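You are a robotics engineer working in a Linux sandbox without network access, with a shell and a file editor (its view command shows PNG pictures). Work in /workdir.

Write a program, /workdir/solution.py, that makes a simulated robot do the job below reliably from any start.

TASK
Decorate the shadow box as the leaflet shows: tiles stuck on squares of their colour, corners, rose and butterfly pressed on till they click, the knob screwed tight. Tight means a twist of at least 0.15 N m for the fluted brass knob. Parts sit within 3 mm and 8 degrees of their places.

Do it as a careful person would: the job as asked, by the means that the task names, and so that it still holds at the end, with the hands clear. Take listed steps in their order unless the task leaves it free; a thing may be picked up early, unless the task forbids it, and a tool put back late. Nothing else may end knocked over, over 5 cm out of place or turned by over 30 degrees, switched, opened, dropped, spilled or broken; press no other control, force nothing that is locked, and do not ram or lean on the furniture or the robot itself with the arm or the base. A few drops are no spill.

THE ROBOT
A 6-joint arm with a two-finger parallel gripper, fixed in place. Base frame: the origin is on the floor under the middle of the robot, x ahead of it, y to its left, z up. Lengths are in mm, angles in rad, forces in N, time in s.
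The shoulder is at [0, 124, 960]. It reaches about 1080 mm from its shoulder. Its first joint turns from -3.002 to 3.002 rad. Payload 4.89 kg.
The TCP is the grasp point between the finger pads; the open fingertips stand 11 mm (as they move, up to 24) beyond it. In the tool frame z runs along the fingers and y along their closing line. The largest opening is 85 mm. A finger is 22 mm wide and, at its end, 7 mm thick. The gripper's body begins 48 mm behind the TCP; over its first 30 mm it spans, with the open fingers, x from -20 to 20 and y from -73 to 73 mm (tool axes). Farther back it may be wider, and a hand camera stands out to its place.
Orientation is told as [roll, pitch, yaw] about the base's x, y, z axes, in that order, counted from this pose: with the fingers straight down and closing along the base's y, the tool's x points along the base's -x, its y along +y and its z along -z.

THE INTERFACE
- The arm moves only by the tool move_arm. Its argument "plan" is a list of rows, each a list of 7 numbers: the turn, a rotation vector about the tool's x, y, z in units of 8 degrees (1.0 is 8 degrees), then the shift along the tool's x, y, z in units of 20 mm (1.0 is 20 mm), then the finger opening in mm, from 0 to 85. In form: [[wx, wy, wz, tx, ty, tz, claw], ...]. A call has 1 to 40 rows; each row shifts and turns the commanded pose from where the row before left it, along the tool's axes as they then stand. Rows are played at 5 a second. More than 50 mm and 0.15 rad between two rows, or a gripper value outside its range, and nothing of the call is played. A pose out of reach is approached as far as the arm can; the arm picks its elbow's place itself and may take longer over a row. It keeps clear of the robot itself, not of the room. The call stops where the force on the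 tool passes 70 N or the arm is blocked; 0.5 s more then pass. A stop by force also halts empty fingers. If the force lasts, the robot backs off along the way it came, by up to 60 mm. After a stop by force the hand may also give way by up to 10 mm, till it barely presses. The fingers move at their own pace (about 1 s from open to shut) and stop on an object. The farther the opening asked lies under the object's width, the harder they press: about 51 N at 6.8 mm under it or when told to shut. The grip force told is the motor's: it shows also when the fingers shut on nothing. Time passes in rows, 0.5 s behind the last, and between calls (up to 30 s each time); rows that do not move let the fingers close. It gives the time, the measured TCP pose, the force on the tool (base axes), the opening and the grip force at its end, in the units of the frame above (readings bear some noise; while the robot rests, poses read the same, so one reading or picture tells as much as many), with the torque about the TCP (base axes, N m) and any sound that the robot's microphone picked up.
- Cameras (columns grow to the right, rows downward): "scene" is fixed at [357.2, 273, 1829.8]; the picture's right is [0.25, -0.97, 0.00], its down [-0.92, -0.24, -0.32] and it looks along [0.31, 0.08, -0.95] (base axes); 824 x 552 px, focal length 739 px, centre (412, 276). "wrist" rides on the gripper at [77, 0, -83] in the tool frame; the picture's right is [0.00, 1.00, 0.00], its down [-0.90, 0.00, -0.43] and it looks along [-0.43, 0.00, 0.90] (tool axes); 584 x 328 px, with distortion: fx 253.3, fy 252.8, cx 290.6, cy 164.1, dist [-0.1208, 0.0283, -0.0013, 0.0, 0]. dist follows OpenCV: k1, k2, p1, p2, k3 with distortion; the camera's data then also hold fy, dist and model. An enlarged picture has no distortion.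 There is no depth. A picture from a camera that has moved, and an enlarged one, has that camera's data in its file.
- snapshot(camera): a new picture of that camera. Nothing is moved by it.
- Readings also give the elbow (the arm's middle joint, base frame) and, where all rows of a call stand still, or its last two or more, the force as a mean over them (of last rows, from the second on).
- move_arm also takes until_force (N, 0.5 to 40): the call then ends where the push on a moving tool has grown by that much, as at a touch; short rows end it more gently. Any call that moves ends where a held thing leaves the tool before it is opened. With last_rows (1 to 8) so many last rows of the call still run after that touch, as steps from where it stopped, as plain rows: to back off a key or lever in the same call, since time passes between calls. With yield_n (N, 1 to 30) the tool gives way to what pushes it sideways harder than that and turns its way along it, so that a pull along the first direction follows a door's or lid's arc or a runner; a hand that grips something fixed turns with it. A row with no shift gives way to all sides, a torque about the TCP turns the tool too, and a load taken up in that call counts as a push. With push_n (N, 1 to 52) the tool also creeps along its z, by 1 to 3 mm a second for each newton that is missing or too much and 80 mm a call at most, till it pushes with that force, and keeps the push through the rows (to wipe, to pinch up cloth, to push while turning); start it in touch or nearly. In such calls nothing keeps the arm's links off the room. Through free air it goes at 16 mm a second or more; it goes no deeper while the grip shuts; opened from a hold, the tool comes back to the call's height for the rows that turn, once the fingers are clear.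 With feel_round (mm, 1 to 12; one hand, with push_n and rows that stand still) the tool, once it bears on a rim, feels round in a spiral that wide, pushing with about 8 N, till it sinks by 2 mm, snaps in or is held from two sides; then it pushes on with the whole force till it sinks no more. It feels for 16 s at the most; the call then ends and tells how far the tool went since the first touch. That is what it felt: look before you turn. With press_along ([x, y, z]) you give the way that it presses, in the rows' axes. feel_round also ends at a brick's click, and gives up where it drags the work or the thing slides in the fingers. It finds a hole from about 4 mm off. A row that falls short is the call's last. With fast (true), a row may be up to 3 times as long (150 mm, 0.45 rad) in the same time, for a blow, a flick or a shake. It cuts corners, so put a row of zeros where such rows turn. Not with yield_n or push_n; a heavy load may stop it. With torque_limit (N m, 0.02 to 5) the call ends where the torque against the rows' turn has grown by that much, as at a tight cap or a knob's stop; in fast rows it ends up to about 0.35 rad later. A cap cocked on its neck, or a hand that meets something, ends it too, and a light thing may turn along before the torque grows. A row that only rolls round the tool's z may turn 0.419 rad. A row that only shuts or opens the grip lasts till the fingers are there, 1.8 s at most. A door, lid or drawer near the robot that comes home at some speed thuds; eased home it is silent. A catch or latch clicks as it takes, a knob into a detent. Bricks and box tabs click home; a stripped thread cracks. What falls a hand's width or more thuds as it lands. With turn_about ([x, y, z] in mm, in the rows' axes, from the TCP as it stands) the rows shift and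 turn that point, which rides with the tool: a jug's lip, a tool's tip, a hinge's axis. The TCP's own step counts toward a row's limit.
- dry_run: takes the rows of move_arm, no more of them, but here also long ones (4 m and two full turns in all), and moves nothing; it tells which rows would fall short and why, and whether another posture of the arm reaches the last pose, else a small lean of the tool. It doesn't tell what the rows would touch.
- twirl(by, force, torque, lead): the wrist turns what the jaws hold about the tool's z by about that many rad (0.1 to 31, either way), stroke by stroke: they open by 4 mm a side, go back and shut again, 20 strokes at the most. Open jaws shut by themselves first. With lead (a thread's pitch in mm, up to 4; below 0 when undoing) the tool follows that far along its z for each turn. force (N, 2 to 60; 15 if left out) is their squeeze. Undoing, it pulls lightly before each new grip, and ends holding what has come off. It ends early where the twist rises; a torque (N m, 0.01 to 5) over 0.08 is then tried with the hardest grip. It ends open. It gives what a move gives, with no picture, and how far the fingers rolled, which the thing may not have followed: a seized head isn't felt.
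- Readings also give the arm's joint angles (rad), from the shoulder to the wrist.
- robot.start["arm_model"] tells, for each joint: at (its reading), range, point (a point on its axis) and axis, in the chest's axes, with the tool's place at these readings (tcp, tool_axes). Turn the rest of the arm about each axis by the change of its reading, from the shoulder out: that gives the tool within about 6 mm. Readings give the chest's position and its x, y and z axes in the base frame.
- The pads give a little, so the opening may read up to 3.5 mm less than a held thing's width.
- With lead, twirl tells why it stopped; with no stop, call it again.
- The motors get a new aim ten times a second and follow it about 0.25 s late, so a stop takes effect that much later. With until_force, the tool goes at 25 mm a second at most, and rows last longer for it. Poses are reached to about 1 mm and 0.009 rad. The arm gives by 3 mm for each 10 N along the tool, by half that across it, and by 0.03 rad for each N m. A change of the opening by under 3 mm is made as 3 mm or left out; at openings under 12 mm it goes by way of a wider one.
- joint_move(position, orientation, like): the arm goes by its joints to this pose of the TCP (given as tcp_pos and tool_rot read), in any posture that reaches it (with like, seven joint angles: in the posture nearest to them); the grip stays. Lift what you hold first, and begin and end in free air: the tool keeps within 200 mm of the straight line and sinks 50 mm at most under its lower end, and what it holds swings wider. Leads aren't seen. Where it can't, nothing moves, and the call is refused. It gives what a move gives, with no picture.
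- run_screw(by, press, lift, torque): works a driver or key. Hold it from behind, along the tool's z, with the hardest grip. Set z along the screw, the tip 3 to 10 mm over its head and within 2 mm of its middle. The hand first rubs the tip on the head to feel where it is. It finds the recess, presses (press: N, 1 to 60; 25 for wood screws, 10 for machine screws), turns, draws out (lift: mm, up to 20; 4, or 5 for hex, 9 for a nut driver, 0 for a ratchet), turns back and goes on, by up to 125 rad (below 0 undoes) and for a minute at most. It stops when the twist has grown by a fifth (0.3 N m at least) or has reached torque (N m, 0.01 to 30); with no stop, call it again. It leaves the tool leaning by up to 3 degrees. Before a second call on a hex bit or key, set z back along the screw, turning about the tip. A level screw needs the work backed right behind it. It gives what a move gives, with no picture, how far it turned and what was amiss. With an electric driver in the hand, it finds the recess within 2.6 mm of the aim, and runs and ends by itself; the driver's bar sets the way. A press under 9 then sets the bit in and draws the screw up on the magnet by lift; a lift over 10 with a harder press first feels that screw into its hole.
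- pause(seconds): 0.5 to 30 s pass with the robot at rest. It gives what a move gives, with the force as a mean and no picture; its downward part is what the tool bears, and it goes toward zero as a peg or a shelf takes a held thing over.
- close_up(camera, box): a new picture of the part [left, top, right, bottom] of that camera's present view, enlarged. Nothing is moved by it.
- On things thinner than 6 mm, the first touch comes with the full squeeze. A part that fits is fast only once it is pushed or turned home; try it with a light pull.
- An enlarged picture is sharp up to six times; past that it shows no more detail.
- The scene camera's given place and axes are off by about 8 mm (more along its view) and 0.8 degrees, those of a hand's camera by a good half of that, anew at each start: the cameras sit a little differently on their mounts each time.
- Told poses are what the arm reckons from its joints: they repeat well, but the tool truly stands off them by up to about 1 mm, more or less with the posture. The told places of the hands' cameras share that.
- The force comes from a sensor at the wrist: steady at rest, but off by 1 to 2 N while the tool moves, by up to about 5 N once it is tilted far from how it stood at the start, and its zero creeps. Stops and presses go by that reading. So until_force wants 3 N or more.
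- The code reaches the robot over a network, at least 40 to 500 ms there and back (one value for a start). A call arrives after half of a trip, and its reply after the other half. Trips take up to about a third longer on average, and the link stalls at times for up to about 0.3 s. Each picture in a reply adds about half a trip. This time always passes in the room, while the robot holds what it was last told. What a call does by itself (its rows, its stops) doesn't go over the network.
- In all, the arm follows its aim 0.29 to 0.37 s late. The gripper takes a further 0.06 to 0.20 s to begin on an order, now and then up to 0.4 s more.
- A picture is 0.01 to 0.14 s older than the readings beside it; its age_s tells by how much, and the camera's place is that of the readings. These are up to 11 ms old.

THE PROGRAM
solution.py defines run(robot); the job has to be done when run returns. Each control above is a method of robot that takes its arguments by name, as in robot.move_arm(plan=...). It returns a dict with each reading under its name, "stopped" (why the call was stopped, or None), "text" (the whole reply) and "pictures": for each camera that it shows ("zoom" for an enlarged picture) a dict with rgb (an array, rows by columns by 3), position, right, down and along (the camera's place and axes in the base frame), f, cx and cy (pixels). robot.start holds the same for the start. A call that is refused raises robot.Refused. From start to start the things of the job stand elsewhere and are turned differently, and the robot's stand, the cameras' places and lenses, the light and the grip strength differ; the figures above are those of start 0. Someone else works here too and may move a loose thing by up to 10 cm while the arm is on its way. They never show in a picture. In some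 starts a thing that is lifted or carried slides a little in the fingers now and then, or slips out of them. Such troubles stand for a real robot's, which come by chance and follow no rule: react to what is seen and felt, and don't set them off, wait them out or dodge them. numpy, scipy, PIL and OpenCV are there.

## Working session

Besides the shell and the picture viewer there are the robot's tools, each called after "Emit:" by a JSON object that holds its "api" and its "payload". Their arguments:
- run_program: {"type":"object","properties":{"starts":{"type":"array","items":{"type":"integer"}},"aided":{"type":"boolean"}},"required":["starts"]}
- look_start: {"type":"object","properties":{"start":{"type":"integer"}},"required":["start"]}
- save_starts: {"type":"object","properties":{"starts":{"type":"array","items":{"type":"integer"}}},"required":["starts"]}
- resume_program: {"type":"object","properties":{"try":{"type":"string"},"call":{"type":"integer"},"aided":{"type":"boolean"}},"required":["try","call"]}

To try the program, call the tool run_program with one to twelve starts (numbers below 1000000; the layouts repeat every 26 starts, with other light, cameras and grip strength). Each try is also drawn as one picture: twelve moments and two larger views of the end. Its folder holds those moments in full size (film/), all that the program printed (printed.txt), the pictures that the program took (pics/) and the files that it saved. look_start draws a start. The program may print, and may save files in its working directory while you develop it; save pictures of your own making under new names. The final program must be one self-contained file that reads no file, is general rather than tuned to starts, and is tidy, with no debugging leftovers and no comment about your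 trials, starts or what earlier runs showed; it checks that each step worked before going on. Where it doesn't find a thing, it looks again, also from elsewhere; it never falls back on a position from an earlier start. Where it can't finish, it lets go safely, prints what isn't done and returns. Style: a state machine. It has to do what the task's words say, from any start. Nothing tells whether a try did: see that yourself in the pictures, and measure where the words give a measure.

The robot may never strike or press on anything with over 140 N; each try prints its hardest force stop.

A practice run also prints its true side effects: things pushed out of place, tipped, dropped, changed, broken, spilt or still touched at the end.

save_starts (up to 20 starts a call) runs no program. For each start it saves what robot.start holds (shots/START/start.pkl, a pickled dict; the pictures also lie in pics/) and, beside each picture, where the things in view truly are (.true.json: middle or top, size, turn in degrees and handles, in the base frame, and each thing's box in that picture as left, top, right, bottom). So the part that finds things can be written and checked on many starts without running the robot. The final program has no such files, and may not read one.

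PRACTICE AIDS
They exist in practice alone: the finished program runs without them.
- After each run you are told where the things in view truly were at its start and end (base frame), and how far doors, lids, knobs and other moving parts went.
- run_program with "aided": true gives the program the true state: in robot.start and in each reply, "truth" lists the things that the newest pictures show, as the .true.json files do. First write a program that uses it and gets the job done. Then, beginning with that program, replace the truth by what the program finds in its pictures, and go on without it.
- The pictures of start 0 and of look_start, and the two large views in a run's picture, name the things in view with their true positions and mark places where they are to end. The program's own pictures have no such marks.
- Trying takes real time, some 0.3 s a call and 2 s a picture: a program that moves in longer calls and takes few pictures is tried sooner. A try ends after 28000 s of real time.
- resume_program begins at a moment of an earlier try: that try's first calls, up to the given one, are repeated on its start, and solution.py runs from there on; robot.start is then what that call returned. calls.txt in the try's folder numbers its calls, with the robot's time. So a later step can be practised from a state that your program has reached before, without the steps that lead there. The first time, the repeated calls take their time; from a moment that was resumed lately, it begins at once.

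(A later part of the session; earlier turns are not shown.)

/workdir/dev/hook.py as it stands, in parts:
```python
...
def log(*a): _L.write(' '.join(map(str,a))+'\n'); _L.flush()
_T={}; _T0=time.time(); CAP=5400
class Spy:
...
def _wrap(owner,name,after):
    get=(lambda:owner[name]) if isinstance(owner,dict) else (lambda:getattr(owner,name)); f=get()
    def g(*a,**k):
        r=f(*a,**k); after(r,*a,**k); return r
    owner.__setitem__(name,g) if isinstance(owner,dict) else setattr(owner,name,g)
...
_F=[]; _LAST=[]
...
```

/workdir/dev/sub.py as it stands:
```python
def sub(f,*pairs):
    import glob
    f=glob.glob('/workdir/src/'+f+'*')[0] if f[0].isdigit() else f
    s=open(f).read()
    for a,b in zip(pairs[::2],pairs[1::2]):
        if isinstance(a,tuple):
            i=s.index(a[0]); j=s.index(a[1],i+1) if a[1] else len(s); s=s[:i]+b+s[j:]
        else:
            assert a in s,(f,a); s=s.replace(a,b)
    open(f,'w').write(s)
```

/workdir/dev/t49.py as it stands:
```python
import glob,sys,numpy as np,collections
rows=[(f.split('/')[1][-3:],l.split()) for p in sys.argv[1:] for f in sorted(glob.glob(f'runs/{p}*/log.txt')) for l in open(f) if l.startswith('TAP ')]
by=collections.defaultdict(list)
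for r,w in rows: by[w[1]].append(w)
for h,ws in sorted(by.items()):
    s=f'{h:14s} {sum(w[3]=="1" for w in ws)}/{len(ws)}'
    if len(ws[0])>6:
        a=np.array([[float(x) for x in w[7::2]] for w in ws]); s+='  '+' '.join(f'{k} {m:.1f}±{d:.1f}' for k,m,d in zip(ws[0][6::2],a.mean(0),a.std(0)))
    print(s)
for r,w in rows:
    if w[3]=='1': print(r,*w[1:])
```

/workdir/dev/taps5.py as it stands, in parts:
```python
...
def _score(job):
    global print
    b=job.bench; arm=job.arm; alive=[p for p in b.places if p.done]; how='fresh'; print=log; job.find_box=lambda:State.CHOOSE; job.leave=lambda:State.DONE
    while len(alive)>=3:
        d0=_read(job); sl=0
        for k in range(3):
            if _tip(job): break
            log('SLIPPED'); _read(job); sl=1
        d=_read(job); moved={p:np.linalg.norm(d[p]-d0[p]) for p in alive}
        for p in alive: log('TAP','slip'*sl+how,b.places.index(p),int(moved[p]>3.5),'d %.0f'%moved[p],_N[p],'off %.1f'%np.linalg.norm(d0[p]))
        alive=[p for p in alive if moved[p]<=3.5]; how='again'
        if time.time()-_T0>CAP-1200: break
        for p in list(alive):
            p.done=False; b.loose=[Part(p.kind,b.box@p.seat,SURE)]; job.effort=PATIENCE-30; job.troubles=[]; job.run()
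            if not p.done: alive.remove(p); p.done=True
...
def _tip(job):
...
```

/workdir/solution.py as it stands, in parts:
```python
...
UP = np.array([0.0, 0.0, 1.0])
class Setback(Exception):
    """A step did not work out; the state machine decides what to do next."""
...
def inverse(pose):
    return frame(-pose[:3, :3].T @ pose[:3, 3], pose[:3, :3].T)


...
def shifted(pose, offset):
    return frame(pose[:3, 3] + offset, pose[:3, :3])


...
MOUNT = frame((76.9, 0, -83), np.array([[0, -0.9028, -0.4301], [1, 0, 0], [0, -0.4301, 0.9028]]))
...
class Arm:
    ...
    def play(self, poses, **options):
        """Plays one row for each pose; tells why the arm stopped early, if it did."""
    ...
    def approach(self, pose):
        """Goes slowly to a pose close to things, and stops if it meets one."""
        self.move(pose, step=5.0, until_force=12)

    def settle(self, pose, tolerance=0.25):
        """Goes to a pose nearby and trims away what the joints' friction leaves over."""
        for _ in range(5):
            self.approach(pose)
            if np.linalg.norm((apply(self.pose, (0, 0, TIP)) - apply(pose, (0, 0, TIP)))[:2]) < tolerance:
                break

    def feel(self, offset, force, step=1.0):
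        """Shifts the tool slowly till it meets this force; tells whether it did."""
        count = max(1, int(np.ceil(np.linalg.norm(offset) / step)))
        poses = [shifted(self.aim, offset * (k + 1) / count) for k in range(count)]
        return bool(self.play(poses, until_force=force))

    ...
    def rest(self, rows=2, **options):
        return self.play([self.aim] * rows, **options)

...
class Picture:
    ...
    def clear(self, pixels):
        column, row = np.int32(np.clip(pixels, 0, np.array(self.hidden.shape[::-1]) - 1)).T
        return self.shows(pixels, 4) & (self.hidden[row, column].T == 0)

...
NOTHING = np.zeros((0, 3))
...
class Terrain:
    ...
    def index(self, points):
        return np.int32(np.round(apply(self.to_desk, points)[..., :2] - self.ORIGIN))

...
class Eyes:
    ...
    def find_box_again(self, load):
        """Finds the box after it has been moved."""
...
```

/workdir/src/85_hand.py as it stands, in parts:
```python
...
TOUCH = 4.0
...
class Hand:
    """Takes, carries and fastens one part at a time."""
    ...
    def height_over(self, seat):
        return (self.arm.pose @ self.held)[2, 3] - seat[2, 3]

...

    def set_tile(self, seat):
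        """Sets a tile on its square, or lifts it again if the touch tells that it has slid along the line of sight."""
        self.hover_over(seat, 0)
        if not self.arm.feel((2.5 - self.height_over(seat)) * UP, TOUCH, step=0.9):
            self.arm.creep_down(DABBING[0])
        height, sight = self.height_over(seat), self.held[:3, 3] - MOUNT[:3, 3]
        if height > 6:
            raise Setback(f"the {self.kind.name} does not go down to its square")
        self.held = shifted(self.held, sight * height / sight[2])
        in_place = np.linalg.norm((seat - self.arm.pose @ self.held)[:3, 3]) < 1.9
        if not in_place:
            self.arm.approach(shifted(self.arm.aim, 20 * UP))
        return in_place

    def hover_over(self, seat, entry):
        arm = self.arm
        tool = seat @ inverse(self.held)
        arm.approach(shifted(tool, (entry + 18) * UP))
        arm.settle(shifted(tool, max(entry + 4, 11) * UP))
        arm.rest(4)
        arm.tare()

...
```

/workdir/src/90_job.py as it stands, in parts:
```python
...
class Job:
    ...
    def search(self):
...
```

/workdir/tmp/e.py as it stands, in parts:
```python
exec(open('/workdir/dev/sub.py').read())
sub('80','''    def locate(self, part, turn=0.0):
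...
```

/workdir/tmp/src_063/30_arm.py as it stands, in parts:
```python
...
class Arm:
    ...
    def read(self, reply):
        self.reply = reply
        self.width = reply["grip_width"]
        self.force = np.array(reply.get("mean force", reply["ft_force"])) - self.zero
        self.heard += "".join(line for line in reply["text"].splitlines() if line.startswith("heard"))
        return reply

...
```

```bash
cd /workdir && python - <<'E'
import glob,re,numpy as np
for f in sorted(glob.glob('runs/066*/log.txt')):
    L=open(f).read().split('\n'); blocks=[];cur=[];taps=[]
    rounds=[]
    for l in L:
        if l.startswith('TAP'):
            if cur: blocks.append(cur); cur=[]
            taps.append(l.split()); continue
        if taps: rounds.append((blocks,taps)); blocks=[];taps=[]
        if l.startswith('LOCATE') and cur: blocks.append(cur); cur=[]
        cur.append(l)
    for bl,taps in rounds:
        for t in taps:
            if t[3]=='1' and not t[1].startswith('slip'):
                print('=====',f[14:17],*t[1:])
                for b in bl:
                    d=[l for l in b if 'dab [' in l]
                    if d:
                        a=[float(x) for x in re.search(r'\[(.*?)\]',d[0]).group(1).split()]
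                        if '%.1f'%a[0]==t[7] and '%.1f'%a[-1]==t[11]:
                            for l in b:
                                if any(k in l for k in('grasp','took','TILE_SHAPE','TILE_TOP','dab','!!','#')) and 'BOX' not in l and 'DOT' not in l and 'survey' not in l: print(l[:170])
E
```

```text
===== 325 fresh 5 1 d 30 set 2.4 max 2.1 last 2.1 n 1 off 1.1
LOCATE #679 pink tile
   locate[56] #683 pink tile agree 1.00 [ 538.4 -412.7  734.2] yaw 81 tilt 22.6 | truth d [-1.28  0.5   0.31] yaw -89.7 tilt 22
   grasp open 31.0 lean 0 tooltilt 23 roll -0.9 slack 382
   fit[57] #686 TILE_TOP agree 0.82 d(tool) [-0.46  0.11  0.  ] [-0.  -0.  -0.1] | truth d [-0.84  0.54  0.49] yaw 0.4 tilt 22
   took w 21.9 [ 0.24  0.   25.95]
  AIM #691 
   fit[60] #695 TILE_SHAPE agree 1.00 d(tool) [ 0.8  0.  -0. ] [-0.  0. -0.] | truth d [-0.72  0.72 -0.27] yaw -90.2 tilt 0
   fit[61] #695 TILE_SHAPE agree 1.00 d(tool) [ 0.13 -0.    1.  ] [-0.  0. -0.] | truth d [-0.04  0.69 -1.27] yaw -90.2 tilt 0
  FASTEN #695 
  PRESS #717 
   dab [2.36 2.11] excess -0.2 #746
   fit[63] #748 TILE_TOP agree 0.93 d(tool) [-0.43  0.63  0.12] [-0.  0. -0.] | truth d [-0.75  0.53 -1.04] yaw 0.0 tilt 0
   fit[64] #748 TILE_SHAPE agree 0.79 d(tool) [-0.12  0.56  0.05] [-0.   0.  -0.2] | truth d [-1.05  0.65 -1.04] yaw -89.8 tilt 0
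===== 328 again 0 1 d 32 set 2.7 max 2.4 last 2.4 n 1 off 1.2
LOCATE #2108 teal tile
   locate[197] #2112 teal tile agree 0.99 [490.8 462.9 766.3] yaw 5 tilt 0.0 | truth d [0.78 0.85 0.83] yaw -90.1 tilt 0
   grasp open 31.0 lean 0 tooltilt 0 roll 0.5 slack 294
   fit[198] #2115 TILE_TOP agree 0.74 d(tool) [-0.18  0.2   0.  ] [ 0.   0.  -0.5] | truth d [0.93 1.07 0.83] yaw 0.4 tilt 0
   took w 22.0 [-0.25  0.   25.97]
  AIM #2125 
   fit[201] #2129 TILE_SHAPE agree 1.00 d(tool) [ 0.06 -0.   -0.  ] [-0.  0. -0.] | truth d [ 0.7  -0.23  0.13] yaw -90.7 tilt 0
   fit[202] #2129 TILE_SHAPE agree 1.00 d(tool) [-0.98 -0.    1.48] [-0.  0. -0.] | truth d [ 1.74 -0.14 -1.35] yaw -90.7 tilt 0
  FASTEN #2129 
  PRESS #2152 
   dab [2.69 2.43] excess -0.4 #2179
   fit[204] #2181 TILE_SHAPE agree 0.74 d(tool) [-0.35  1.08  0.12] [-0.2  0.1 -1.2] | truth d [ 0.49  0.78 -0.39] yaw -89.5 tilt 0
   fit[205] #2181 TILE_TOP agree 0.92 d(tool) [0.   0.37 0.02] [-0.2  0.  -0.8] | truth d [ 0.58 -0.01 -0.39] yaw 0.1 tilt 0
===== 330 again 3 1 d 29 set 2.1 max 1.4 last 1.4 n 1 off 0.8
LOCATE #1121 pink tile
   locate[125] #1125 pink tile agree 0.98 [588.3 510.7 765.5] yaw 2 tilt 0.0 | truth d [-1.66  0.72 -0.97] yaw -89.3 tilt 0
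   grasp open 31.0 lean 0 tooltilt 0 roll 0.6 slack 190
   fit[126] #1128 TILE_TOP agree 0.95 d(tool) [0.06 0.11 0.  ] [ 0.  -0.  -0.3] | truth d [-1.72  0.82 -0.97] yaw 1.0 tilt 0
   took w 21.9 [ 0.16  0.   25.78]
  AIM #1134 
   fit[129] #1138 TILE_SHAPE agree 1.00 d(tool) [-0.04 -0.   -0.  ] [-0.  0.  0.] | truth d [-1.87  0.22 -0.56] yaw -89.6 tilt 1
   fit[130] #1138 TILE_SHAPE agree 1.00 d(tool) [-1.23  0.    1.54] [-0.  0.  0.] | truth d [-0.68  0.24 -2.1 ] yaw -89.6 tilt 1
  FASTEN #1138 
  PRESS #1166 
   dab [2.14 1.38] excess 0.3 #1189
   fit[132] #1191 TILE_SHAPE agree 0.78 d(tool) [-0.81  0.46  0.18] [ 0.  -0.   0.2] | truth d [-1.86  0.5  -1.46] yaw -89.9 tilt 0
   fit[133] #1191 TILE_TOP agree 0.92 d(tool) [-0.53  0.04  0.11] [ 0.1 -0.   0.5] | truth d [-1.88 -0.   -1.46] yaw -0.2 tilt 0
===== 330 again 2 1 d 34 set 1.8 max 2.2 last 2.2 n 1 off 2.8
LOCATE #1850 teal tile
   locate[208] #1854 teal tile agree 0.77 [558.1 509.7 765.8] yaw 1 tilt 0.0 | truth d [-1.88 -0.3   0.35] yaw -89.7 tilt 0
   grasp open 31.0 lean 0 tooltilt 0 roll 0.6 slack 213
   fit[209] #1857 TILE_TOP agree 0.90 d(tool) [0.08 0.34 0.  ] [-0.  -0.   0.3] | truth d [-1.96  0.03  0.35] yaw 0.0 tilt 0
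   took w 21.9 [ 0.26  0.   25.73]
  AIM #1863 
   fit[212] #1867 TILE_SHAPE agree 1.00 d(tool) [-0.25 -0.   -0.  ] [-0. -0.  0.] | truth d [-2.37  0.17 -0.3 ] yaw -90.0 tilt 0
   fit[213] #1867 TILE_SHAPE agree 1.00 d(tool) [-1.58 -0.    1.73] [-0. -0.  0.] | truth d [-1.04  0.2  -2.03] yaw -90.0 tilt 0
  FASTEN #1867 
  PRESS #1888 
   dab [1.81 2.17] excess 0.1 #1911
   fit[215] #1913 TILE_TOP agree 0.91 d(tool) [-1.45 -0.65  0.26] [-0.   0.  -0.1] | truth d [-1.61 -0.26 -1.46] yaw -0.5 tilt 0
   fit[216] #1913 TILE_SHAPE agree 0.95 d(tool) [-1.74 -0.61  0.32] [-0.   0.  -0.1] | truth d [-1.39 -0.06 -1.46] yaw -90.5 tilt 0
===== 331 again 2 1 d 26 set 1.4 max 2.6 last 2.3 n 2 off 3.0
LOCATE #2604 teal tile
   locate[272] #2608 teal tile agree 0.99 [405.6 397.8 766.2] yaw 81 tilt 0.0 | truth d [ 0.56 -1.24  0.7 ] yaw -90.0 tilt 0
   grasp open 31.0 lean 0 tooltilt 0 roll -0.8 slack 401
   fit[273] #2611 TILE_TOP agree 0.94 d(tool) [-0.17  0.45 -0.  ] [-0.   0.   0.1] | truth d [ 0.14 -1.    0.7 ] yaw -0.1 tilt 0
   took w 21.9 [ 0.55  0.   25.13]
  AIM #2619 
   fit[276] #2623 TILE_SHAPE agree 1.00 d(tool) [-0.35  0.   -0.  ] [-0. -0.  0.] | truth d [ 0.39 -0.44  0.2 ] yaw -89.6 tilt 0
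   fit[277] #2623 TILE_SHAPE agree 1.00 d(tool) [-1.27 -0.01  1.28] [-0. -0.  0.] | truth d [ 0.55  0.46 -1.08] yaw -89.6 tilt 0
  FASTEN #2623 
  AIM #2633 
   fit[280] #2637 TILE_SHAPE agree 1.00 d(tool) [-0.04 -0.   -0.  ] [-0. -0.  0.] | truth d [ 0.14  1.37 -2.13] yaw -89.6 tilt 0
   fit[281] #2637 TILE_SHAPE agree 1.00 d(tool) [ 0.56  0.   -0.82] [-0. -0.  0.] | truth d [ 0.04  0.77 -1.3 ] yaw -89.6 tilt 0
  FASTEN #2637 
  PRESS #2677 
   dab [1.38 2.61 2.28] excess -0.5 #2706
   fit[283] #2708 TILE_SHAPE agree 0.50 d(tool) [ 0.56  0.45 -0.08] [-0.2  0.1 -1. ] | truth d [ 0.79  1.7  -0.51] yaw -89.6 tilt 0
   fit[284] #2708 TILE_TOP agree 0.97 d(tool) [ 1.59 -1.25 -0.38] [ 0.2 -0.   0.8] | truth d [ 0.82 -0.31 -0.51] yaw -1.4 tilt 0
===== 333 again 1 1 d 29 set 2.7 max 2.4 last 2.4 n 1 off 1.1
===== 333 again 7 1 d 8 set 2.0 max 2.3 last 2.3 n 1 off 0.8
LOCATE #2816 pink tile
   locate[339] #2820 pink tile agree 0.95 [514.9 147.9 765.6] yaw 4 tilt 0.0 | truth d [0.86 0.92 0.12] yaw -0.5 tilt 0
   grasp open 31.0 lean 0 tooltilt 0 roll 1.5 slack 450
   fit[340] #2823 TILE_TOP agree 0.96 d(tool) [ 0.06  0.24 -0.  ] [-0.   0.   0.7] | truth d [1.1  1.   0.12] yaw -1.2 tilt 0
   took w 22.0 [ 0.35  0.   25.94]
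  AIM #2829 
   fit[343] #2833 TILE_SHAPE agree 1.00 d(tool) [-0.05  0.    0.  ] [ 0. -0.  0.] | truth d [ 0.42  1.53 -0.69] yaw -0.2 tilt 0
   fit[344] #2833 TILE_SHAPE agree 1.00 d(tool) [-0.51 -0.01  0.68] [-0.  0. -0.] | truth d [ 0.46  1.07 -1.37] yaw -0.2 tilt 0
  FASTEN #2833 
  PRESS #2851 
   dab [2.   2.27] excess 0.2 #2876
   fit[346] #2878 TILE_SHAPE agree 0.78 d(tool) [-0.61 -0.46  0.09] [-0.1  0.  -0.4] | truth d [-0.03  0.56 -1.39] yaw 0.4 tilt 0
   fit[347] #2878 TILE_TOP agree 0.95 d(tool) [-0.92  0.22  0.19] [-0.  0. -0.] | truth d [ 0.28  1.24 -1.39] yaw -0.0 tilt 0
```

```bash
cd /workdir && cat dev/taps3.py | head -70; echo ......; cat dev/taps4.py | head -40; for p in 055 056 057 058 060 061 062 063 064; do echo == $p; python dev/t49.py $p 2>/dev/null | head -14; done
```

```text
CAP=4500; TILT=False
_survey=Job.survey
def _s(j):
    r=_survey(j); b=j.bench
    b.places=b.places[:10]; j.unreviewed=[]
    return r
Job.survey=_s
_save=lambda j:None
_F=[]
_wrap(Arm,'creep_down',lambda r,s,f:_F.append(s.force[2]))
def _d(r,s,tool): log('   dab',np.array(_F),'lean %.0f roll %.1f'%(180-np.degrees(tilt_of(tool)),s.arm.kinematics.roll(tool)),'#%d'%SPY.n); _LAST[:]=[_F[-1],len(_F)]; _F.clear()
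_LAST=[0,0]
_wrap(Hand,'dab',_d)
def _read(job):
    arm=job.arm; b=job.bench; arm.claw=85; job.eyes.find_box_again(NOTHING); ts={}
    SPY.close_up(camera='wrist',box=[0,0,584,328])
    ts=[t for t in SPY.truth if 'centre' in t]+_truths(job,b.box,[(-103,0),(0,-103)]); tb=[t for t in ts if 'gessoed' in t['name']][0]; box=frame((*tb['centre'][:2],tb['foot_top_z'][0]+36),yaw=np.radians(tb['yaw']))
    return {p:min((apply(inverse(box@p.seat),np.array(t['centre'],float))-(0,0,4.5) for t in ts),key=np.linalg.norm) for p in b.places}
def _loosen(job,p,off):
    arm=job.arm; b=job.bench; K=arm.kinematics; ax=np.eye(3)[0 if p.seat[0,3]<-90 else 1]; d=ax*(-1 if off@ax>0 else 1); w=b.box[:3,:3]@d
    tip=apply(b.box@p.seat,off*(1,1,0)-d*(11+7.5+3)+3*UP)
    tool=min((frame(tip+tip_length(0)*UP,np.column_stack([np.cross(s*w,-UP),s*w,-UP])) for s in (1,-1)),key=lambda t:abs(K.roll(t)))
    job.hand.carry(shifted(tool,20*UP)); arm.settle(tool,0.5); arm.rest(4); arm.tare(); fs=[]
    for k in range(16):
        arm.play([shifted(arm.aim,0.4*w)]*3); fs.append(-arm.force@w)
        if max(fs)>1.2 and fs[-1]<0.5*max(fs) or fs[-1]>8: break
    arm.play([shifted(arm.aim,-3*w)]*3); arm.move(shifted(arm.aim,20*UP))
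    return max(fs)
def _score(job):
    b=job.bench; arm=job.arm; alive=[p for p in b.places if p.done]; notes={p:('placed','') for p in alive}; rng=np.random.default_rng(int(abs(b.box[0,3])*1000)); d0=_read(job)
    while len(alive)>=3:
        for k in range(3):
            if _tip(job): break
            log('SLIPPED'); _read(job)
        d=_read(job); moved={p:np.linalg.norm(d[p]-d0[p]) for p in alive}
        for p in alive: log('TAP',notes[p][0],b.places.index(p),int(moved[p]>3.5),'d %.0f'%moved[p],notes[p][1])
        alive=[p for p in alive if moved[p]<=3.5 and np.linalg.norm(d[p])<4]
        if time.time()-_T0>CAP-700: break
        arm.grip(0); peak={p:_loosen(job,p,d[p]) for p in alive}
        for p in alive:
            if rng.random()<0.07: notes[p]=('control','peak %.1f'%peak[p]); continue
            job.undabbed=[p]; job.verify=lambda t:None; _LAST[:]=[0,0]
            try: job.dab()
            except Setback as e: log('  !! dab',e)
            notes[p]=('redab','peak %.1f F %.1f n %d'%(peak[p],*_LAST))
        d0=_read(job)
def _tip(job):
    b=job.bench; box=b.box; arm=job.arm; K=arm.kinematics; fixed=Bench(b.desk,shifted(box,-99*UP)).fixed(); opts=[]
    for k in range(2):
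        tool=box@frame((103,0,-3),rotation(UP*(k+.5)*np.pi)@np.diag([-1,1,-1])); hinge=box@frame((-127,0,-36)); path=[]
        for a in range(0,61,2):
            p=hinge@frame(axes=rotation((0,-np.radians(a),0)))@inverse(hinge)@tool
            if not job.planner.free(p,fixed,hand_points(48)) or np.linalg.norm((K.links(p)-K.base)[:,:2],axis=1)[:6].min()<190: break
            path.append(p)
        opts.append((len(path),-abs(K.roll(tool)),path))
    n,_,path=max(opts,key=lambda o:o[:2])
    if n<27: raise RuntimeError('no room')
    tool=path[0]; arm.claw=70; job.hand.carry(shifted(tool,60*UP)); arm.move(tool,step=10); arm.grip(30)
    st=arm.play(path+[path[-1]]*4)
    if not st: arm.play(path[::-1])
    arm.grip(70); arm.move(shifted(arm.aim,60*UP))
    return not st
......

CAP=3300; TILT=False
_survey=Job.survey
def _s(j):
    r=_survey(j); b=j.bench
    b.places=b.places[:10]; j.unreviewed=[]
    return r
Job.survey=_s
_save=lambda j:None
def _nodab(j): j.undabbed=[]; return State.CHOOSE
Job.dab=_nodab
def _nopress(j): j.arm.move(j.planner.above(j.arm.aim,20),step=5.0); j.arm.grip(70); return State.CHECK
Job.press=_nopress
def _over(job,p,off,lean=0.2):
    b=job.bench; return job.planner.fingertips_on(apply(b.box@p.seat,off*(1,1,0)+11.5*UP),np.zeros(6),b.fixed(),lean)
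def _dab(job,tool):
    arm=job.arm; arm.approach(tool); arm.rest(4); arm.tare(); arm.creep_down(1.0); F=arm.force[2]; arm.play([shifted(arm.aim,8*UP)]*3); return F
def _rub(job,p,off,tool,f,s):
    arm=job.arm; b=job.bench; d=-off*(1,1,0) if np.linalg.norm(off[:2])>0.7 else heading(np.random.rand()*6.28); w=b.box[:3,:3]@unit(d)
    arm.approach(tool); arm.rest(3); arm.tare(); arm.bear(f); arm.rest(3); a=arm.aim
    arm.play([shifted(a,s*w+0.15*f*UP)]*3); F=arm.force; arm.play([shifted(a,s*w+(0.3*f+5)*UP)]*3)
    return F
def _score(job):
    b=job.bench; arm=job.arm; alive=[p for p in b.places if p.done]; notes={p:('gripped','') for p in alive}; rng=np.random.default_rng(int(abs(b.box[0,3])*1000)); d0=_read(job)
    while len(alive)>=2:
        sl=0
        for k in range(3):
            if _tip(job): break
            log('SLIPPED'); _read(job); sl=1
        d=_read(job); moved={p:np.linalg.norm(d[p]-d0[p]) for p in alive}
        for p in alive: log('TAP','slip'*sl+notes[p][0],b.places.index(p),int(moved[p]>4.2),'d %.0f'%moved[p],notes[p][1])
        alive=[p for p in alive if moved[p]<=4.2 and np.linalg.norm(d[p])<4.5]
        if time.time()-_T0>CAP-400: break
        arm.grip(0)
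        for p in alive:
            f,s,dab=rng.choice([8,16]),rng.choice([1.0,2.0]),rng.random()<0.6; tool=_over(job,p,d[p],0.0); job.hand.carry(shifted(tool,12*UP))
            F=_rub(job,p,d[p],tool,f,s); G=_dab(job,tool) if dab else 0; arm.move(shifted(tool,12*UP))
            notes[p]=('rub%d_%d'%(f,s)+'+dab'*dab,'lat %.1f Fz %.1f G %.1f'%(np.hypot(*F[:2]),F[2],G))
        d0=d
def _read(job):
== 055
== 056
== 057
== 058
== 060
== 061
4/fast         3/306  peak 0.1±0.4 F 3.8±1.0 lat 0.8±0.5 n 0.0±0.0 zero -0.1±0.3
4/slow         3/311  peak 0.1±0.3 F 3.7±0.9 lat 0.7±0.4 n 0.0±0.0 zero -0.5±0.4
8/fast         1/107  peak 0.1±0.4 F 7.6±0.6 lat 1.7±0.4 n 0.0±0.0 zero -0.1±0.3
8/slow         4/108  peak 0.0±0.3 F 7.6±0.6 lat 1.7±0.4 n 0.0±0.0 zero -0.4±0.4
light/fast     2/300  peak 0.1±0.4 F 1.5±0.9 lat 0.5±0.3 n 8.4±2.7 zero -0.1±0.4
light/slow     2/360  peak 0.0±0.4 F 1.6±0.9 lat 0.5±0.3 n 8.5±2.7 zero -0.5±0.4
none           0/104
placed         0/100
324 4/slow 3 1 d 29 peak -0.1 F 5.0 lat 1.0 n 0 zero -0.7
324 4/slow 5 1 d 31 peak 0.1 F 2.9 lat 0.6 n 0 zero -0.8
324 4/fast 8 1 d 6 peak 0.1 F 2.9 lat 0.3 n 0 zero 0.0
324 8/slow 1 1 d 30 peak -0.1 F 6.8 lat 1.3 n 0 zero -1.0
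325 light/fast 4 1 d 29 peak 0.0 F 1.2 lat 0.8 n 7 zero -0.6
325 8/fast 7 1 d 7 peak 0.5 F 7.8 lat 1.4 n 0 zero 0.3
== 062
flat           1/330  top 0.1±0.4 F 1.7±0.6 lat 0.4±0.3 n 2.9±1.6 k 16.9±3.8 zero -0.3±0.4
lean           0/384  top 0.1±0.3 F 1.6±0.6 lat 0.5±0.4 n 3.0±1.6 k 16.6±4.0 zero -0.3±0.4
none           0/187
placed         5/100
329 placed 6 1 d 8
332 placed 5 1 d 30
333 placed 9 1 d 8
338 placed 1 1 d 30
338 placed 6 1 d 8
338 flat 4 1 d 31 top -0.3 F 2.9 lat 0.1 n 5 k 20 zero -0.4
== 063
control        10/14  peak 2.9±1.7
placed         4/100
redab          0/112  peak 3.1±2.0 F 1.7±0.5 n 3.4±2.6
325 placed 4 1 d 30
325 placed 9 1 d 13
325 control 3 1 d 29 peak 1.9
325 control 1 1 d 31 peak 0.6
329 control 0 1 d 31 peak 1.7
329 control 2 1 d 30 peak 2.7
330 control 3 1 d 31 peak 2.7
331 placed 9 1 d 8
332 control 3 1 d 29 peak 0.5
333 control 8 1 d 8 peak 0.3
333 control 4 1 d 32 peak 2.5
== 064
gripped        42/70
rub16_1        0/19  lat 2.5±1.1 Fz 10.0±0.9 G 0.0±0.0
rub16_1+dab    1/37  lat 2.8±1.4 Fz 9.9±0.9 G 2.4±0.6
rub16_2        7/19  lat 4.9±0.9 Fz 9.8±1.4 G 0.0±0.0
rub16_2+dab    0/26  lat 4.8±0.8 Fz 9.5±1.3 G 2.5±0.5
rub8_1         3/18  lat 2.3±0.8 Fz 5.1±0.8 G 0.0±0.0
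rub8_1+dab     0/24  lat 2.3±0.8 Fz 5.2±0.6 G 2.3±0.6
rub8_2         4/20  lat 2.8±0.7 Fz 4.8±1.1 G 0.0±0.0
rub8_2+dab     0/33  lat 2.9±0.7 Fz 5.1±1.0 G 2.4±0.5
sliprub16_1+dab 0/2  lat 2.4±1.2 Fz 10.1±0.8 G 2.2±0.0
sliprub16_2+dab 0/1  lat 4.9±0.0 Fz 9.9±0.0 G 3.1±0.0
sliprub8_1     0/1  lat 2.5±0.0 Fz 5.3±0.0 G 0.0±0.0
sliprub8_1+dab 0/3  lat 2.6±0.2 Fz 5.6±0.7 G 2.3±0.8
sliprub8_2+dab 1/3  lat 3.4±0.7 Fz 5.1±0.9 G 2.0±0.5
```

```bash
cd /workdir && tail -22 runs/066_start334/log.txt | cut -c1-200; echo; tail -32 runs/066_start325/log.txt | cut -c1-200; cat src/80_eyes.py | sed -n 1,140p
```

```text
   fit[86] #650 TILE_SHAPE agree 1.00 d(tool) [-1.39 -0.01  1.75] [-0. -0.  0.] | truth d [-0.24  0.12 -2.03] yaw -0.2 tilt 0
  FASTEN #650 
  PRESS #666 
   dab [2.85 2.05] excess 0.0 #690
   fit[87] #691 BOX_TOP agree 0.76 d(tool) [ 0.04 -0.07 -0.01] [-0.  0. -0.] | truth d [-0.94 -1.36  7.29] yaw -0.2 tilt 0
   fit[88] #692 TILE_SHAPE agree 0.70 d(tool) [ 0.53  0.33 -0.09] [-0.1  0.  -0.4] | truth d [-1.   -1.34 -0.16] yaw 0.1 tilt 0
   fit[89] #692 TILE_TOP agree 0.99 d(tool) [ 0.31  0.06 -0.06] [ 0.  -0.   0.3] | truth d [-0.66 -1.44 -0.16] yaw -0.5 tilt 0
  LEAVE #692 
real 1152.8121519088745 {'snapshot': 0.9424440860748291, 'move_arm': 1012.5216391086578, 'close_up': 86.49568200111389} cpu 38.021731821
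   fit[90] #697 BOX_TOP agree 0.87 d(tool) [-0.61 -0.21  0.  ] [-0. -0. -0.] | truth d [-0.4  -1.71  7.29] yaw -0.2 tilt 0
   fit[91] #709 BOX_TOP agree 0.89 d(tool) [1.2  0.31 0.  ] [-0.   0.  -0.1] 
Traceback (most recent call last):
  File "solution.py", line 2108, in run
    try: _score(job)
         ~~~~~~^^^^^
  File "solution.py", line 2173, in _score
    d=_read(job); moved={p:np.linalg.norm(d[p]-d0[p]) for p in alive}
  File "solution.py", line 2184, in _read
    return {p:min((apply(inverse(box@p.seat),np.array(t['centre'],float))-(0,0,4.5) for t in ts),key=np.linalg.norm) for p in b.places}
              ~~~^^^^^^^^^^^^^^^^^^^^^^^^^^^^^^^^^^^^^^^^^^^^^^^^^^^^^^^^^^^^^^^^^^^^^^^^^^^^^^^^^^^^^^^^^^^^^^^^^^^
ValueError: min() iterable argument is empty


The box is decorated.
LOCATE #3089 pink tile
   locate[334] #3093 pink tile agree 0.78 [ 704.3 -183.6  765.7] yaw 87 tilt 0.0 | truth d [-0.72  0.42 -0.76] yaw 0.2 tilt 0
   grasp open 31.0 lean 0 tooltilt 0 roll -0.4 slack 256
   fit[335] #3096 TILE_TOP agree 0.85 d(tool) [ 0.45  0.15 -0.  ] [ 0.  -0.   0.4] | truth d [-1.16  0.58 -0.76] yaw -0.2 tilt 0
   took w 21.9 [-0.18  0.   25.58]
  AIM #3102 
   fit[336] #3104 BOX_TOP agree 0.92 d(tool) [-0.43  0.16  0.  ] [-0.   0.  -0.1] | truth d [-1.08  0.98  7.41] yaw 0.3 tilt 0
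   fit[337] #3105 DOT agree 0.91 d(tool) [-0.24  0.03  0.  ] [-0.  0. -0.] 
   fit[338] #3106 TILE_SHAPE agree 1.00 d(tool) [-0.37 -0.    0.  ] [-0. -0. -0.] | truth d [-0.86  0.54 -0.42] yaw -0.2 tilt 0
   fit[339] #3106 TILE_SHAPE agree 1.00 d(tool) [-0.94 -0.    0.81] [-0. -0. -0.] | truth d [-0.29  0.51 -1.23] yaw -0.2 tilt 0
  FASTEN #3106 
  PRESS #3135 
   dab [3.48 2.08] excess -0.5 #3162
   fit[340] #3163 BOX_TOP agree 0.92 d(tool) [ 0.62 -0.48 -0.14] [ 0. -0.  0.] | truth d [-1.63  0.88  7.41] yaw 0.2 tilt 0
   fit[341] #3164 TILE_TOP agree 0.98 d(tool) [-0.25  1.27  0.1 ] [-0.1  0.  -0.4] | truth d [-0.88  0.09 -0.04] yaw -0.4 tilt 0
   fit[342] #3164 TILE_SHAPE agree 0.93 d(tool) [0.03 1.33 0.04] [-0.1  0.  -0.3] | truth d [-1.1   0.27 -0.04] yaw -0.5 tilt 0
The box is decorated.
   fit[343] #3166 BOX_TOP agree 0.91 d(tool) [ 0.39 -0.41  0.  ] [ 0. -0. -0.] | truth d [-2.14  0.63  7.41] yaw 0.2 tilt 0
   #3173 move_arm {} z945.0 F [3.49, -1.72, -7.12] M [0.05, 0.22, 0.1] w 47.9 heard: thud
   fit[344] #3178 BOX_TOP agree 0.90 d(tool) [ 1.3  -0.89 -0.  ] [ 0. -0.  0.] 
Traceback (most recent call last):
  File "solution.py", line 2108, in run
    try: _score(job)
         ~~~~~~^^^^^
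  File "solution.py", line 2173, in _score
    d=_read(job); moved={p:np.linalg.norm(d[p]-d0[p]) for p in alive}
  File "solution.py", line 2184, in _read
    return {p:min((apply(inverse(box@p.seat),np.array(t['centre'],float))-(0,0,4.5) for t in ts),key=np.linalg.norm) for p in b.places}
              ~~~^^^^^^^^^^^^^^^^^^^^^^^^^^^^^^^^^^^^^^^^^^^^^^^^^^^^^^^^^^^^^^^^^^^^^^^^^^^^^^^^^^^^^^^^^^^^^^^^^^^
ValueError: min() iterable argument is empty

# ---------------------------------------------------------------- looking

AGREES = 0.62
PLAIN = 0.04   # a part with less relief than this shows its underside
LIKELY = 0.42  # the least score of a sighting that is worth a closer look
FADING = 0.27  # what an earlier sighting's score loses with each new look at its spot


class Eyes:
    """Takes the hand camera to things and measures them."""

    # Roll, lean outward and sideways, and place across the picture of each view of the dots.
    DOT_VIEWS = ((0, 0, 0, 0.35), (0, 0.4, 0, -0.3), (-1.5, 0, 0.3, 0), (0, -0.3, 0, 0), (1.5, 0, -0.3, 0),
                 (2.7, 0.2, 0, 0))

    def __init__(self, robot, arm, bench, planner):
        self.robot = robot
        self.arm = arm
        self.bench = bench
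        self.planner = planner
        self.camera = HandCamera(robot, arm)

    def look_from(self, tool, point, radius):
        self.arm.move(*self.planner.route(tool))
        picture = self.camera.look(point, radius)
        if self.bench.places:
            picture.hide(apply(self.bench.desk, (LEAFLET[:, :, None] + ball(6)).reshape(-1, 3)))
        return picture

    def spot_box(self, picture):
        """Finds the box and the boards roughly in a picture; tells whether they show."""
        base = self.arm.kinematics.base
        plane = frame((base[0] + 450, base[1], USUAL_TABLE_HEIGHT + BOX_HEIGHT))
        score, box = find_frame(picture, plane, 900, np.radians(np.arange(0, 90, 5)))
        away = box[:3, 3] - base
        plane = frame(box[:3, 3] - (BOX_HEIGHT - BOARD_HEIGHT) * UP, yaw=np.arctan2(away[1], away[0]))
        boards_score, boards = find_boards(picture, plane, 560, 4.0, np.radians(np.arange(-80, 80, 2)))
        found = score > 0.42 and boards_score > 0.18
        if found:
            self.bench.box, self.bench.desk = box, shifted(boards, -BOARD_HEIGHT * UP)
        return found

    def find_box(self):
        """Looks for the box with the fixed camera, and then with the hand camera from high over the table's front."""
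        if not self.spot_box(Picture(self.robot.snapshot(camera="scene")["pictures"]["scene"])):
            return False
        centre = self.bench.box[:3, 3]
        tool, = self.planner.vantages(centre - 70 * self.bench.desk[:3, 0], 500, roll=self.square_on(centre))
        self.spot_box(self.look_from(tool, centre, 600))
        return True

    def study_box(self):
        """Measures the box and the hand camera's seat, and reads the colours of the squares."""
        kinematics, camera, centre = self.arm.kinematics, self.camera, self.bench.box[:3, 3]
        camera.correction, camera.white = np.eye(4), np.ones(3)
        terrain, hand = self.bench.fixed(), (hand_points(self.arm.claw)[0], 30.0)
        outward, views = kinematics.outward(centre), []
        for roll, lean, sideways, side in self.DOT_VIEWS:
            for more in np.arange(0, 0.6, 0.05):
                along = unit(np.tan(lean + more) * outward + np.tan(sideways) * np.cross(UP, outward) - UP)
                tool = kinematics.pose(centre + 200 * UP, along, roll)
                tool = shifted(tool, centre - apply(tool @ MOUNT, 295 * unit((side, -0.2, 1))))
                if self.planner.free(tool, terrain, hand):
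                    picture = self.look_from(tool, centre, 145)
                    views.append((picture, find_dots(picture, centre)))
                    break
        views = [view for view in views if view[1]]
        colours = {number: colour for _, dots in views for number, _, colour in dots}
        if len(views) < 4 or len(colours) < len(SQUARES):
            raise Setback("the box's squares do not show")
        correction, box, error = calibrate(views, centre[2])
        if error > 0.8:
            raise Setback("the views of the box disagree")
        blank = apply(box, grid([-118, -90, 90, 118], [-90, 90], [0]))
        tints = np.vstack([sample(blur(p.rgb, 2), p.project(blank)[None])[0] for p, _ in views])
        camera.correction, camera.white = correction, np.median(tints / (tints[:, 1:2] + 1e-3), axis=0)
        self.bench.box = box
        self.bench.desk[2, 3] = box[2, 3] - BOX_HEIGHT
        return [colours[number] for number in range(len(SQUARES))]

    def square_on(self, point):
        """The roll at which the picture's long side lies along the table."""
        return -float(np.arcsin(self.arm.kinematics.outward(point) @ -self.bench.desk[:3, 1]))

    def study_boards(self):
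        """Measures where the two boards lie, and with them the table."""
        desk, middles = self.bench.desk, []
        for side in (1, -1):
            plane = desk @ frame((0, side * BOARD_APART, BOARD_HEIGHT))
            tool, = self.planner.vantages(plane[:3, 3], 460, roll=self.square_on(plane[:3, 3]))
            picture = self.look_from(tool, plane[:3, 3], 200)
            board = find_boards(picture, plane, 240, 1.5, np.radians(np.arange(-8, 8.1, 0.5)), sides=(0,))[1]
            middles.append(board[:3, 3])
        across = middles[0] - middles[1]
        if abs(np.linalg.norm(across) - 2 * BOARD_APART) > 15:
            raise Setback("the boards do not show")
        self.bench.desk = frame(np.mean(middles, 0) - BOARD_HEIGHT * UP, yaw=np.arctan2(-across[0], across[1]))

    def survey(self, point, turn=0.0, lost=()):
        """Renews what is known of the loose things round a point; lost kinds are looked for on the box, too."""
        bench = self.bench
        point = np.r_[point[:2], bench.desk[2, 3] + BOARD_HEIGHT / 2]
        tool, = self.planner.vantages(point + BOX_HEIGHT * UP, 380, roll=self.square_on(point) + turn)
        picture = self.look_from(tool, point, 150)
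        for place in bench.places:
            if place.done:
                picture.hide(apply(bench.box @ place.seat, (place.kind.shape.corners[:, None] + ball(3)).reshape(-1, 3)))

        def in_view(pose, kind, share=0.85):
            return picture.clear(picture.project(apply(pose, kind.shape.widest))).mean() > share

        found = []
        for kind in lost:
            for score, pose in search(picture, kind, bench.box[:3, 3], 190, 1.5, 5, on_box=True):
                overhang = kind.shape.radius * (kind is TRIM)
                if score > LIKELY and bench.over_box(pose[:3, 3], overhang) and in_view(pose, kind, 0.45):
                    found.append(Part(kind, pose, min(score, 1) + 0.3))
        picture.hide(apply(bench.box, prism(rectangle(BOX_HALF + 2), -BOX_HEIGHT, 0).reshape(-1, 3)))
        self.note_heaps(picture, point)
        for kind in KINDS:
            for score, pose in search(picture, kind, point, 330, 1.5, 7):
                if score > LIKELY and bench.on_table(pose[:3, 3], 8) and in_view(pose, kind):
                    found.append(Part(kind, pose, score))
        for part in bench.loose:
            if in_view(part.pose, part.kind) or bench.over_box(part.pose[:3, 3]):
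                part.score = min(part.score, 0.9) - FADING
        found += [part for part in bench.loose if part.score > LIKELY / 2]
        bench.loose = []
        for part in sorted(found, key=lambda part: -part.score):
            if all(np.linalg.norm((apply(other.pose, other.kind.shape.points * 0.6) - part.pose[:3, 3])[:, :2],
                                  axis=1).min() > 12 for other in bench.loose):
                bench.loose.append(part)

    def note_heaps(self, picture, point):
        """A yellow patch far wider than the brass parts is the cloth: no part, and not to be touched."""
        cell, half = 3.0, 330
        plane = frame(point + 15 * UP)
        yellow = np.uint8(picture.plan_view(colour_score(picture, "brass"), plane, half, cell) > 0.4)
        labels = ndimage.label(yellow)[0]
        for label in np.unique(labels[ndimage.distance_transform_edt(yellow) * cell > 24]):
```

```bash
cd /workdir && cp -r src tmp/src_066 && python - <<'E'
exec(open('dev/sub.py').read())
s=open('src/85_hand.py').read()
a=s.index("    def set_tile(self, seat):"); b=s.index("    def hover_over(")
new='''    def set_tile(self, seat):
        """Feels for the square and holds the tile just over it, as one stuck from the grip sits on an edge.
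        Tells whether that is so, or whether the touch showed that the tile has slid along the line of sight."""
        arm = self.arm
        tool = seat @ inverse(self.held)
        self.hover_over(seat, 0)
        if not arm.feel(-(self.height_over(seat) + 6) * UP, TOUCH, step=0.9):
            raise Setback(f"the {self.kind.name} met nothing where the box should be")
        arm.rest()
        height, sight = self.height_over(seat), self.held[:3, 3] - MOUNT[:3, 3]
        if height > 6:
            raise Setback(f"the {self.kind.name} does not go down to its square")
        self.held = shifted(self.held, sight * height / sight[2])
        if np.linalg.norm((seat - arm.pose @ self.held)[:3, 3]) > 1.9:
            arm.approach(shifted(arm.aim, 20 * UP))
            return False
        arm.approach(shifted(tool, (height + 6) * UP))
        arm.settle(shifted(tool, (height + 1) * UP))
        return True

'''
open('src/85_hand.py','w').write(s[:a]+new+s[b:])
old=s[a:b]
t=open('dev/taps5.py').read()
t=t.replace("CAP=5400","CAP=3900")
t=t.replace("_N={}\n","_N={}\nclass _Old:\n"+old+'''_new=Hand.set_tile; _W=['',0,0]
def _set(s,seat):
    _F.clear(); _W[0]='AB'[int(np.random.default_rng(SPY.n).random()<0.6)]
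    if _W[0]=='A': return _Old.set_tile(s,seat)
    r=_new(s,seat); _W[1]=s.height_over(seat); _F.append(s.arm.force[2]); log('   hover %.2f'%_W[1],s.arm.force); return r
Hand.set_tile=_set
_HOW={}
_wrap(Job,'press',lambda r,j:_HOW.__setitem__(j.place,_W[0]))
''')
t=t.replace("""        for k in range(3):
            if _tip(job): break""","""        _tip(job,True); job.arm.claw=85; job.eyes.find_box_again(NOTHING)
        for k in range(3):
            if _tip(job): break""")
t=t.replace("'slip'*sl+how","_HOW[p]+'slip'*sl+how")
t=t.replace("def _tip(job):","def _tip(job,bang=False):")
t=t.replace("    st=arm.play(path+[path[-1]]*4)\n","    if bang: path=path[:13]\n    st=arm.play(path+[path[-1]]*4) or bang\n")
t=t.replace("CAP-1200","CAP-1300")
open('dev/taps6.py','w').write(t)
E
cat src/*.py dev/hook.py dev/taps6.py > solution.py; python -m py_compile solution.py; sed -n 1,62p dev/taps6.py
```

```text
CAP=3900; TILT=False
_survey=Job.survey
def _s(j):
    r=_survey(j); b=j.bench
    b.places=b.places[:10]; j.unreviewed=[]
    return r
Job.survey=_s
_save=lambda j:None
_N={}
class _Old:
    def set_tile(self, seat):
        """Sets a tile on its square, or lifts it again if the touch tells that it has slid along the line of sight."""
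        self.hover_over(seat, 0)
        if not self.arm.feel((2.5 - self.height_over(seat)) * UP, TOUCH, step=0.9):
            self.arm.creep_down(DABBING[0])
        height, sight = self.height_over(seat), self.held[:3, 3] - MOUNT[:3, 3]
        if height > 6:
            raise Setback(f"the {self.kind.name} does not go down to its square")
        self.held = shifted(self.held, sight * height / sight[2])
        in_place = np.linalg.norm((seat - self.arm.pose @ self.held)[:3, 3]) < 1.9
        if not in_place:
            self.arm.approach(shifted(self.arm.aim, 20 * UP))
        return in_place

_new=Hand.set_tile; _W=['',0,0]
def _set(s,seat):
    _F.clear(); _W[0]='AB'[int(np.random.default_rng(SPY.n).random()<0.6)]
    if _W[0]=='A': return _Old.set_tile(s,seat)
    r=_new(s,seat); _W[1]=s.height_over(seat); _F.append(s.arm.force[2]); log('   hover %.2f'%_W[1],s.arm.force); return r
Hand.set_tile=_set
_HOW={}
_wrap(Job,'press',lambda r,j:_HOW.__setitem__(j.place,_W[0]))
_wrap(Job,'press',lambda r,j:_N.__setitem__(j.place,'set %.1f max %.1f last %.1f n %d'%(_LAST[0],max(_LAST[1:] or _LAST),_LAST[-1],len(_LAST)-1)))
def _score(job):
    global print
    b=job.bench; arm=job.arm; alive=[p for p in b.places if p.done]; how='fresh'; print=log; job.find_box=lambda:State.CHOOSE; job.leave=lambda:State.DONE
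    while len(alive)>=3:
        d0=_read(job); sl=0
        _tip(job,True); job.arm.claw=85; job.eyes.find_box_again(NOTHING)
        for k in range(3):
            if _tip(job): break
            log('SLIPPED'); _read(job); sl=1
        d=_read(job); moved={p:np.linalg.norm(d[p]-d0[p]) for p in alive}
        for p in alive: log('TAP',_HOW[p]+'slip'*sl+how,b.places.index(p),int(moved[p]>3.5),'d %.0f'%moved[p],_N[p],'off %.1f'%np.linalg.norm(d0[p]))
        alive=[p for p in alive if moved[p]<=3.5]; how='again'
        if time.time()-_T0>CAP-1300: break
        for p in list(alive):
            p.done=False; b.loose=[Part(p.kind,b.box@p.seat,SURE)]; job.effort=PATIENCE-30; job.troubles=[]; job.run()
            if not p.done: alive.remove(p); p.done=True
def _read(job):
    arm=job.arm; b=job.bench; arm.claw=85; job.eyes.find_box_again(NOTHING); ts={}
    SPY.close_up(camera='wrist',box=[0,0,584,328])
    ts=[t for t in SPY.truth if 'centre' in t]+_truths(job,b.box,[(-103,0),(0,-103)]); tb=([t for t in ts if 'gessoed' in t['name']] or [t for t in _whole(job) if 'gessoed' in t['name']])[0]; box=frame((*tb['centre'][:2],tb['foot_top_z'][0]+36),yaw=np.radians(tb['yaw']))
    return {p:min((apply(inverse(box@p.seat),np.array(t['centre'],float))-(0,0,4.5) for t in ts),key=np.linalg.norm) for p in b.places}
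def _tip(job,bang=False):
    b=job.bench; box=b.box; arm=job.arm; K=arm.kinematics; fixed=Bench(b.desk,shifted(box,-99*UP)).fixed(); opts=[]
    for k in range(2):
        tool=box@frame((103,0,-3),rotation(UP*(k+.5)*np.pi)@np.diag([-1,1,-1])); hinge=box@frame((-127,0,-36)); path=[]
        for a in range(0,61,2):
            p=hinge@frame(axes=rotation((0,-np.radians(a),0)))@inverse(hinge)@tool
            if not job.planner.free(p,fixed,hand_points(48)) or np.linalg.norm((K.links(p)-K.base)[:,:2],axis=1)[:6].min()<190: break
```

```bash
cd /workdir && cat src/*.py dev/hook.py > solution.py && sed 's/b.places\[:10\]/b.places[:3]/; s/CAP=3900/CAP=1200/; s/<0.6)/<1.6)/' dev/taps6.py >> solution.py && python -m py_compile solution.py
```

```text
(no output)
```

Emit:
{"api": "run_program", "payload": {"starts": [328], "aided": true}}

```text
start 328: the program ran to its end; ended at 427 s after 258 calls; force stops 0; side effects: none; picture: runs/067_start328/film.png
truly, at the start (base frame, mm): gessoed shadow box middle [562.0, 362.0, 758.0], turned -86.0 degrees; teal pearl tile middle [507.0, 173.0, 742.0], turned 57.0 degrees; pink pearl tile middle [624.0, 185.0, 734.0], turned 102.0 degrees; teal pearl tile middle [684.0, 74.0, 743.0], turned -40.0 degrees; pink pearl tile middle [706.0, -25.0, 743.0], turned 87.0 degrees; teal pearl tile middle [737.0, 26.0, 740.0], turned 100.0 degrees; pink pearl tile middle [490.0, 54.0, 743.0], turned -95.0 degrees; teal pearl tile middle [443.0, 56.0, 740.0], turned -152.0 degrees; pink pearl tile middle [441.0, 139.0, 739.0], turned 54.0 degrees; teal pearl tile middle [637.0, -39.0, 739.0], turned 150.0 degrees; pink pearl tile middle [564.0, -46.0, 734.0], turned 61.0 degrees; filigree corner middle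 [428.0, 739.0, 737.0], turned 87.0 degrees; filigree corner middle [469.0, 664.0, 744.0], turned -141.0 degrees; filigree corner middle [623.0, 782.0, 736.0], turned 59.0 degrees; filigree corner middle [643.0, 557.0, 744.0], turned -97.0 degrees; brass keyhole trim middle [799.0, 672.0, 734.0], turned 43.0 degrees
truly, at the end (base frame, mm): gessoed shadow box middle [582.0, 386.0, 758.0], turned -86.0 degrees; teal pearl tile middle [575.0, 489.0, 770.0], turned 4.0 degrees; pink pearl tile middle [545.0, 487.0, 771.0], turned -175.0 degrees; teal pearl tile middle [684.0, 74.0, 743.0], turned -40.0 degrees; pink pearl tile middle [706.0, -25.0, 743.0], turned 87.0 degrees; teal pearl tile middle [737.0, 26.0, 739.0], turned 100.0 degrees; pink pearl tile middle [490.0, 54.0, 743.0], turned -95.0 degrees; teal pearl tile middle [443.0, 56.0, 740.0], turned -152.0 degrees; pink pearl tile middle [441.0, 139.0, 739.0], turned 54.0 degrees; teal pearl tile middle [514.0, 485.0, 770.0], turned 95.0 degrees; pink pearl tile middle [564.0, -46.0, 734.0], turned 61.0 degrees; filigree corner middle [428.0, 739.0, 737.0], turned 87.0 degrees; filigree corner middle [469.0, 664.0, 744.0], turned -141.0 degrees; filigree corner middle [623.0, 782.0, 736.0], turned 59.0 degrees; filigree corner middle [644.0, 558.0, 744.0], turned -97.0 degrees; brass keyhole trim middle [799.0, 672.0, 734.0], turned 43.0 degrees
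The box is decorated.
```

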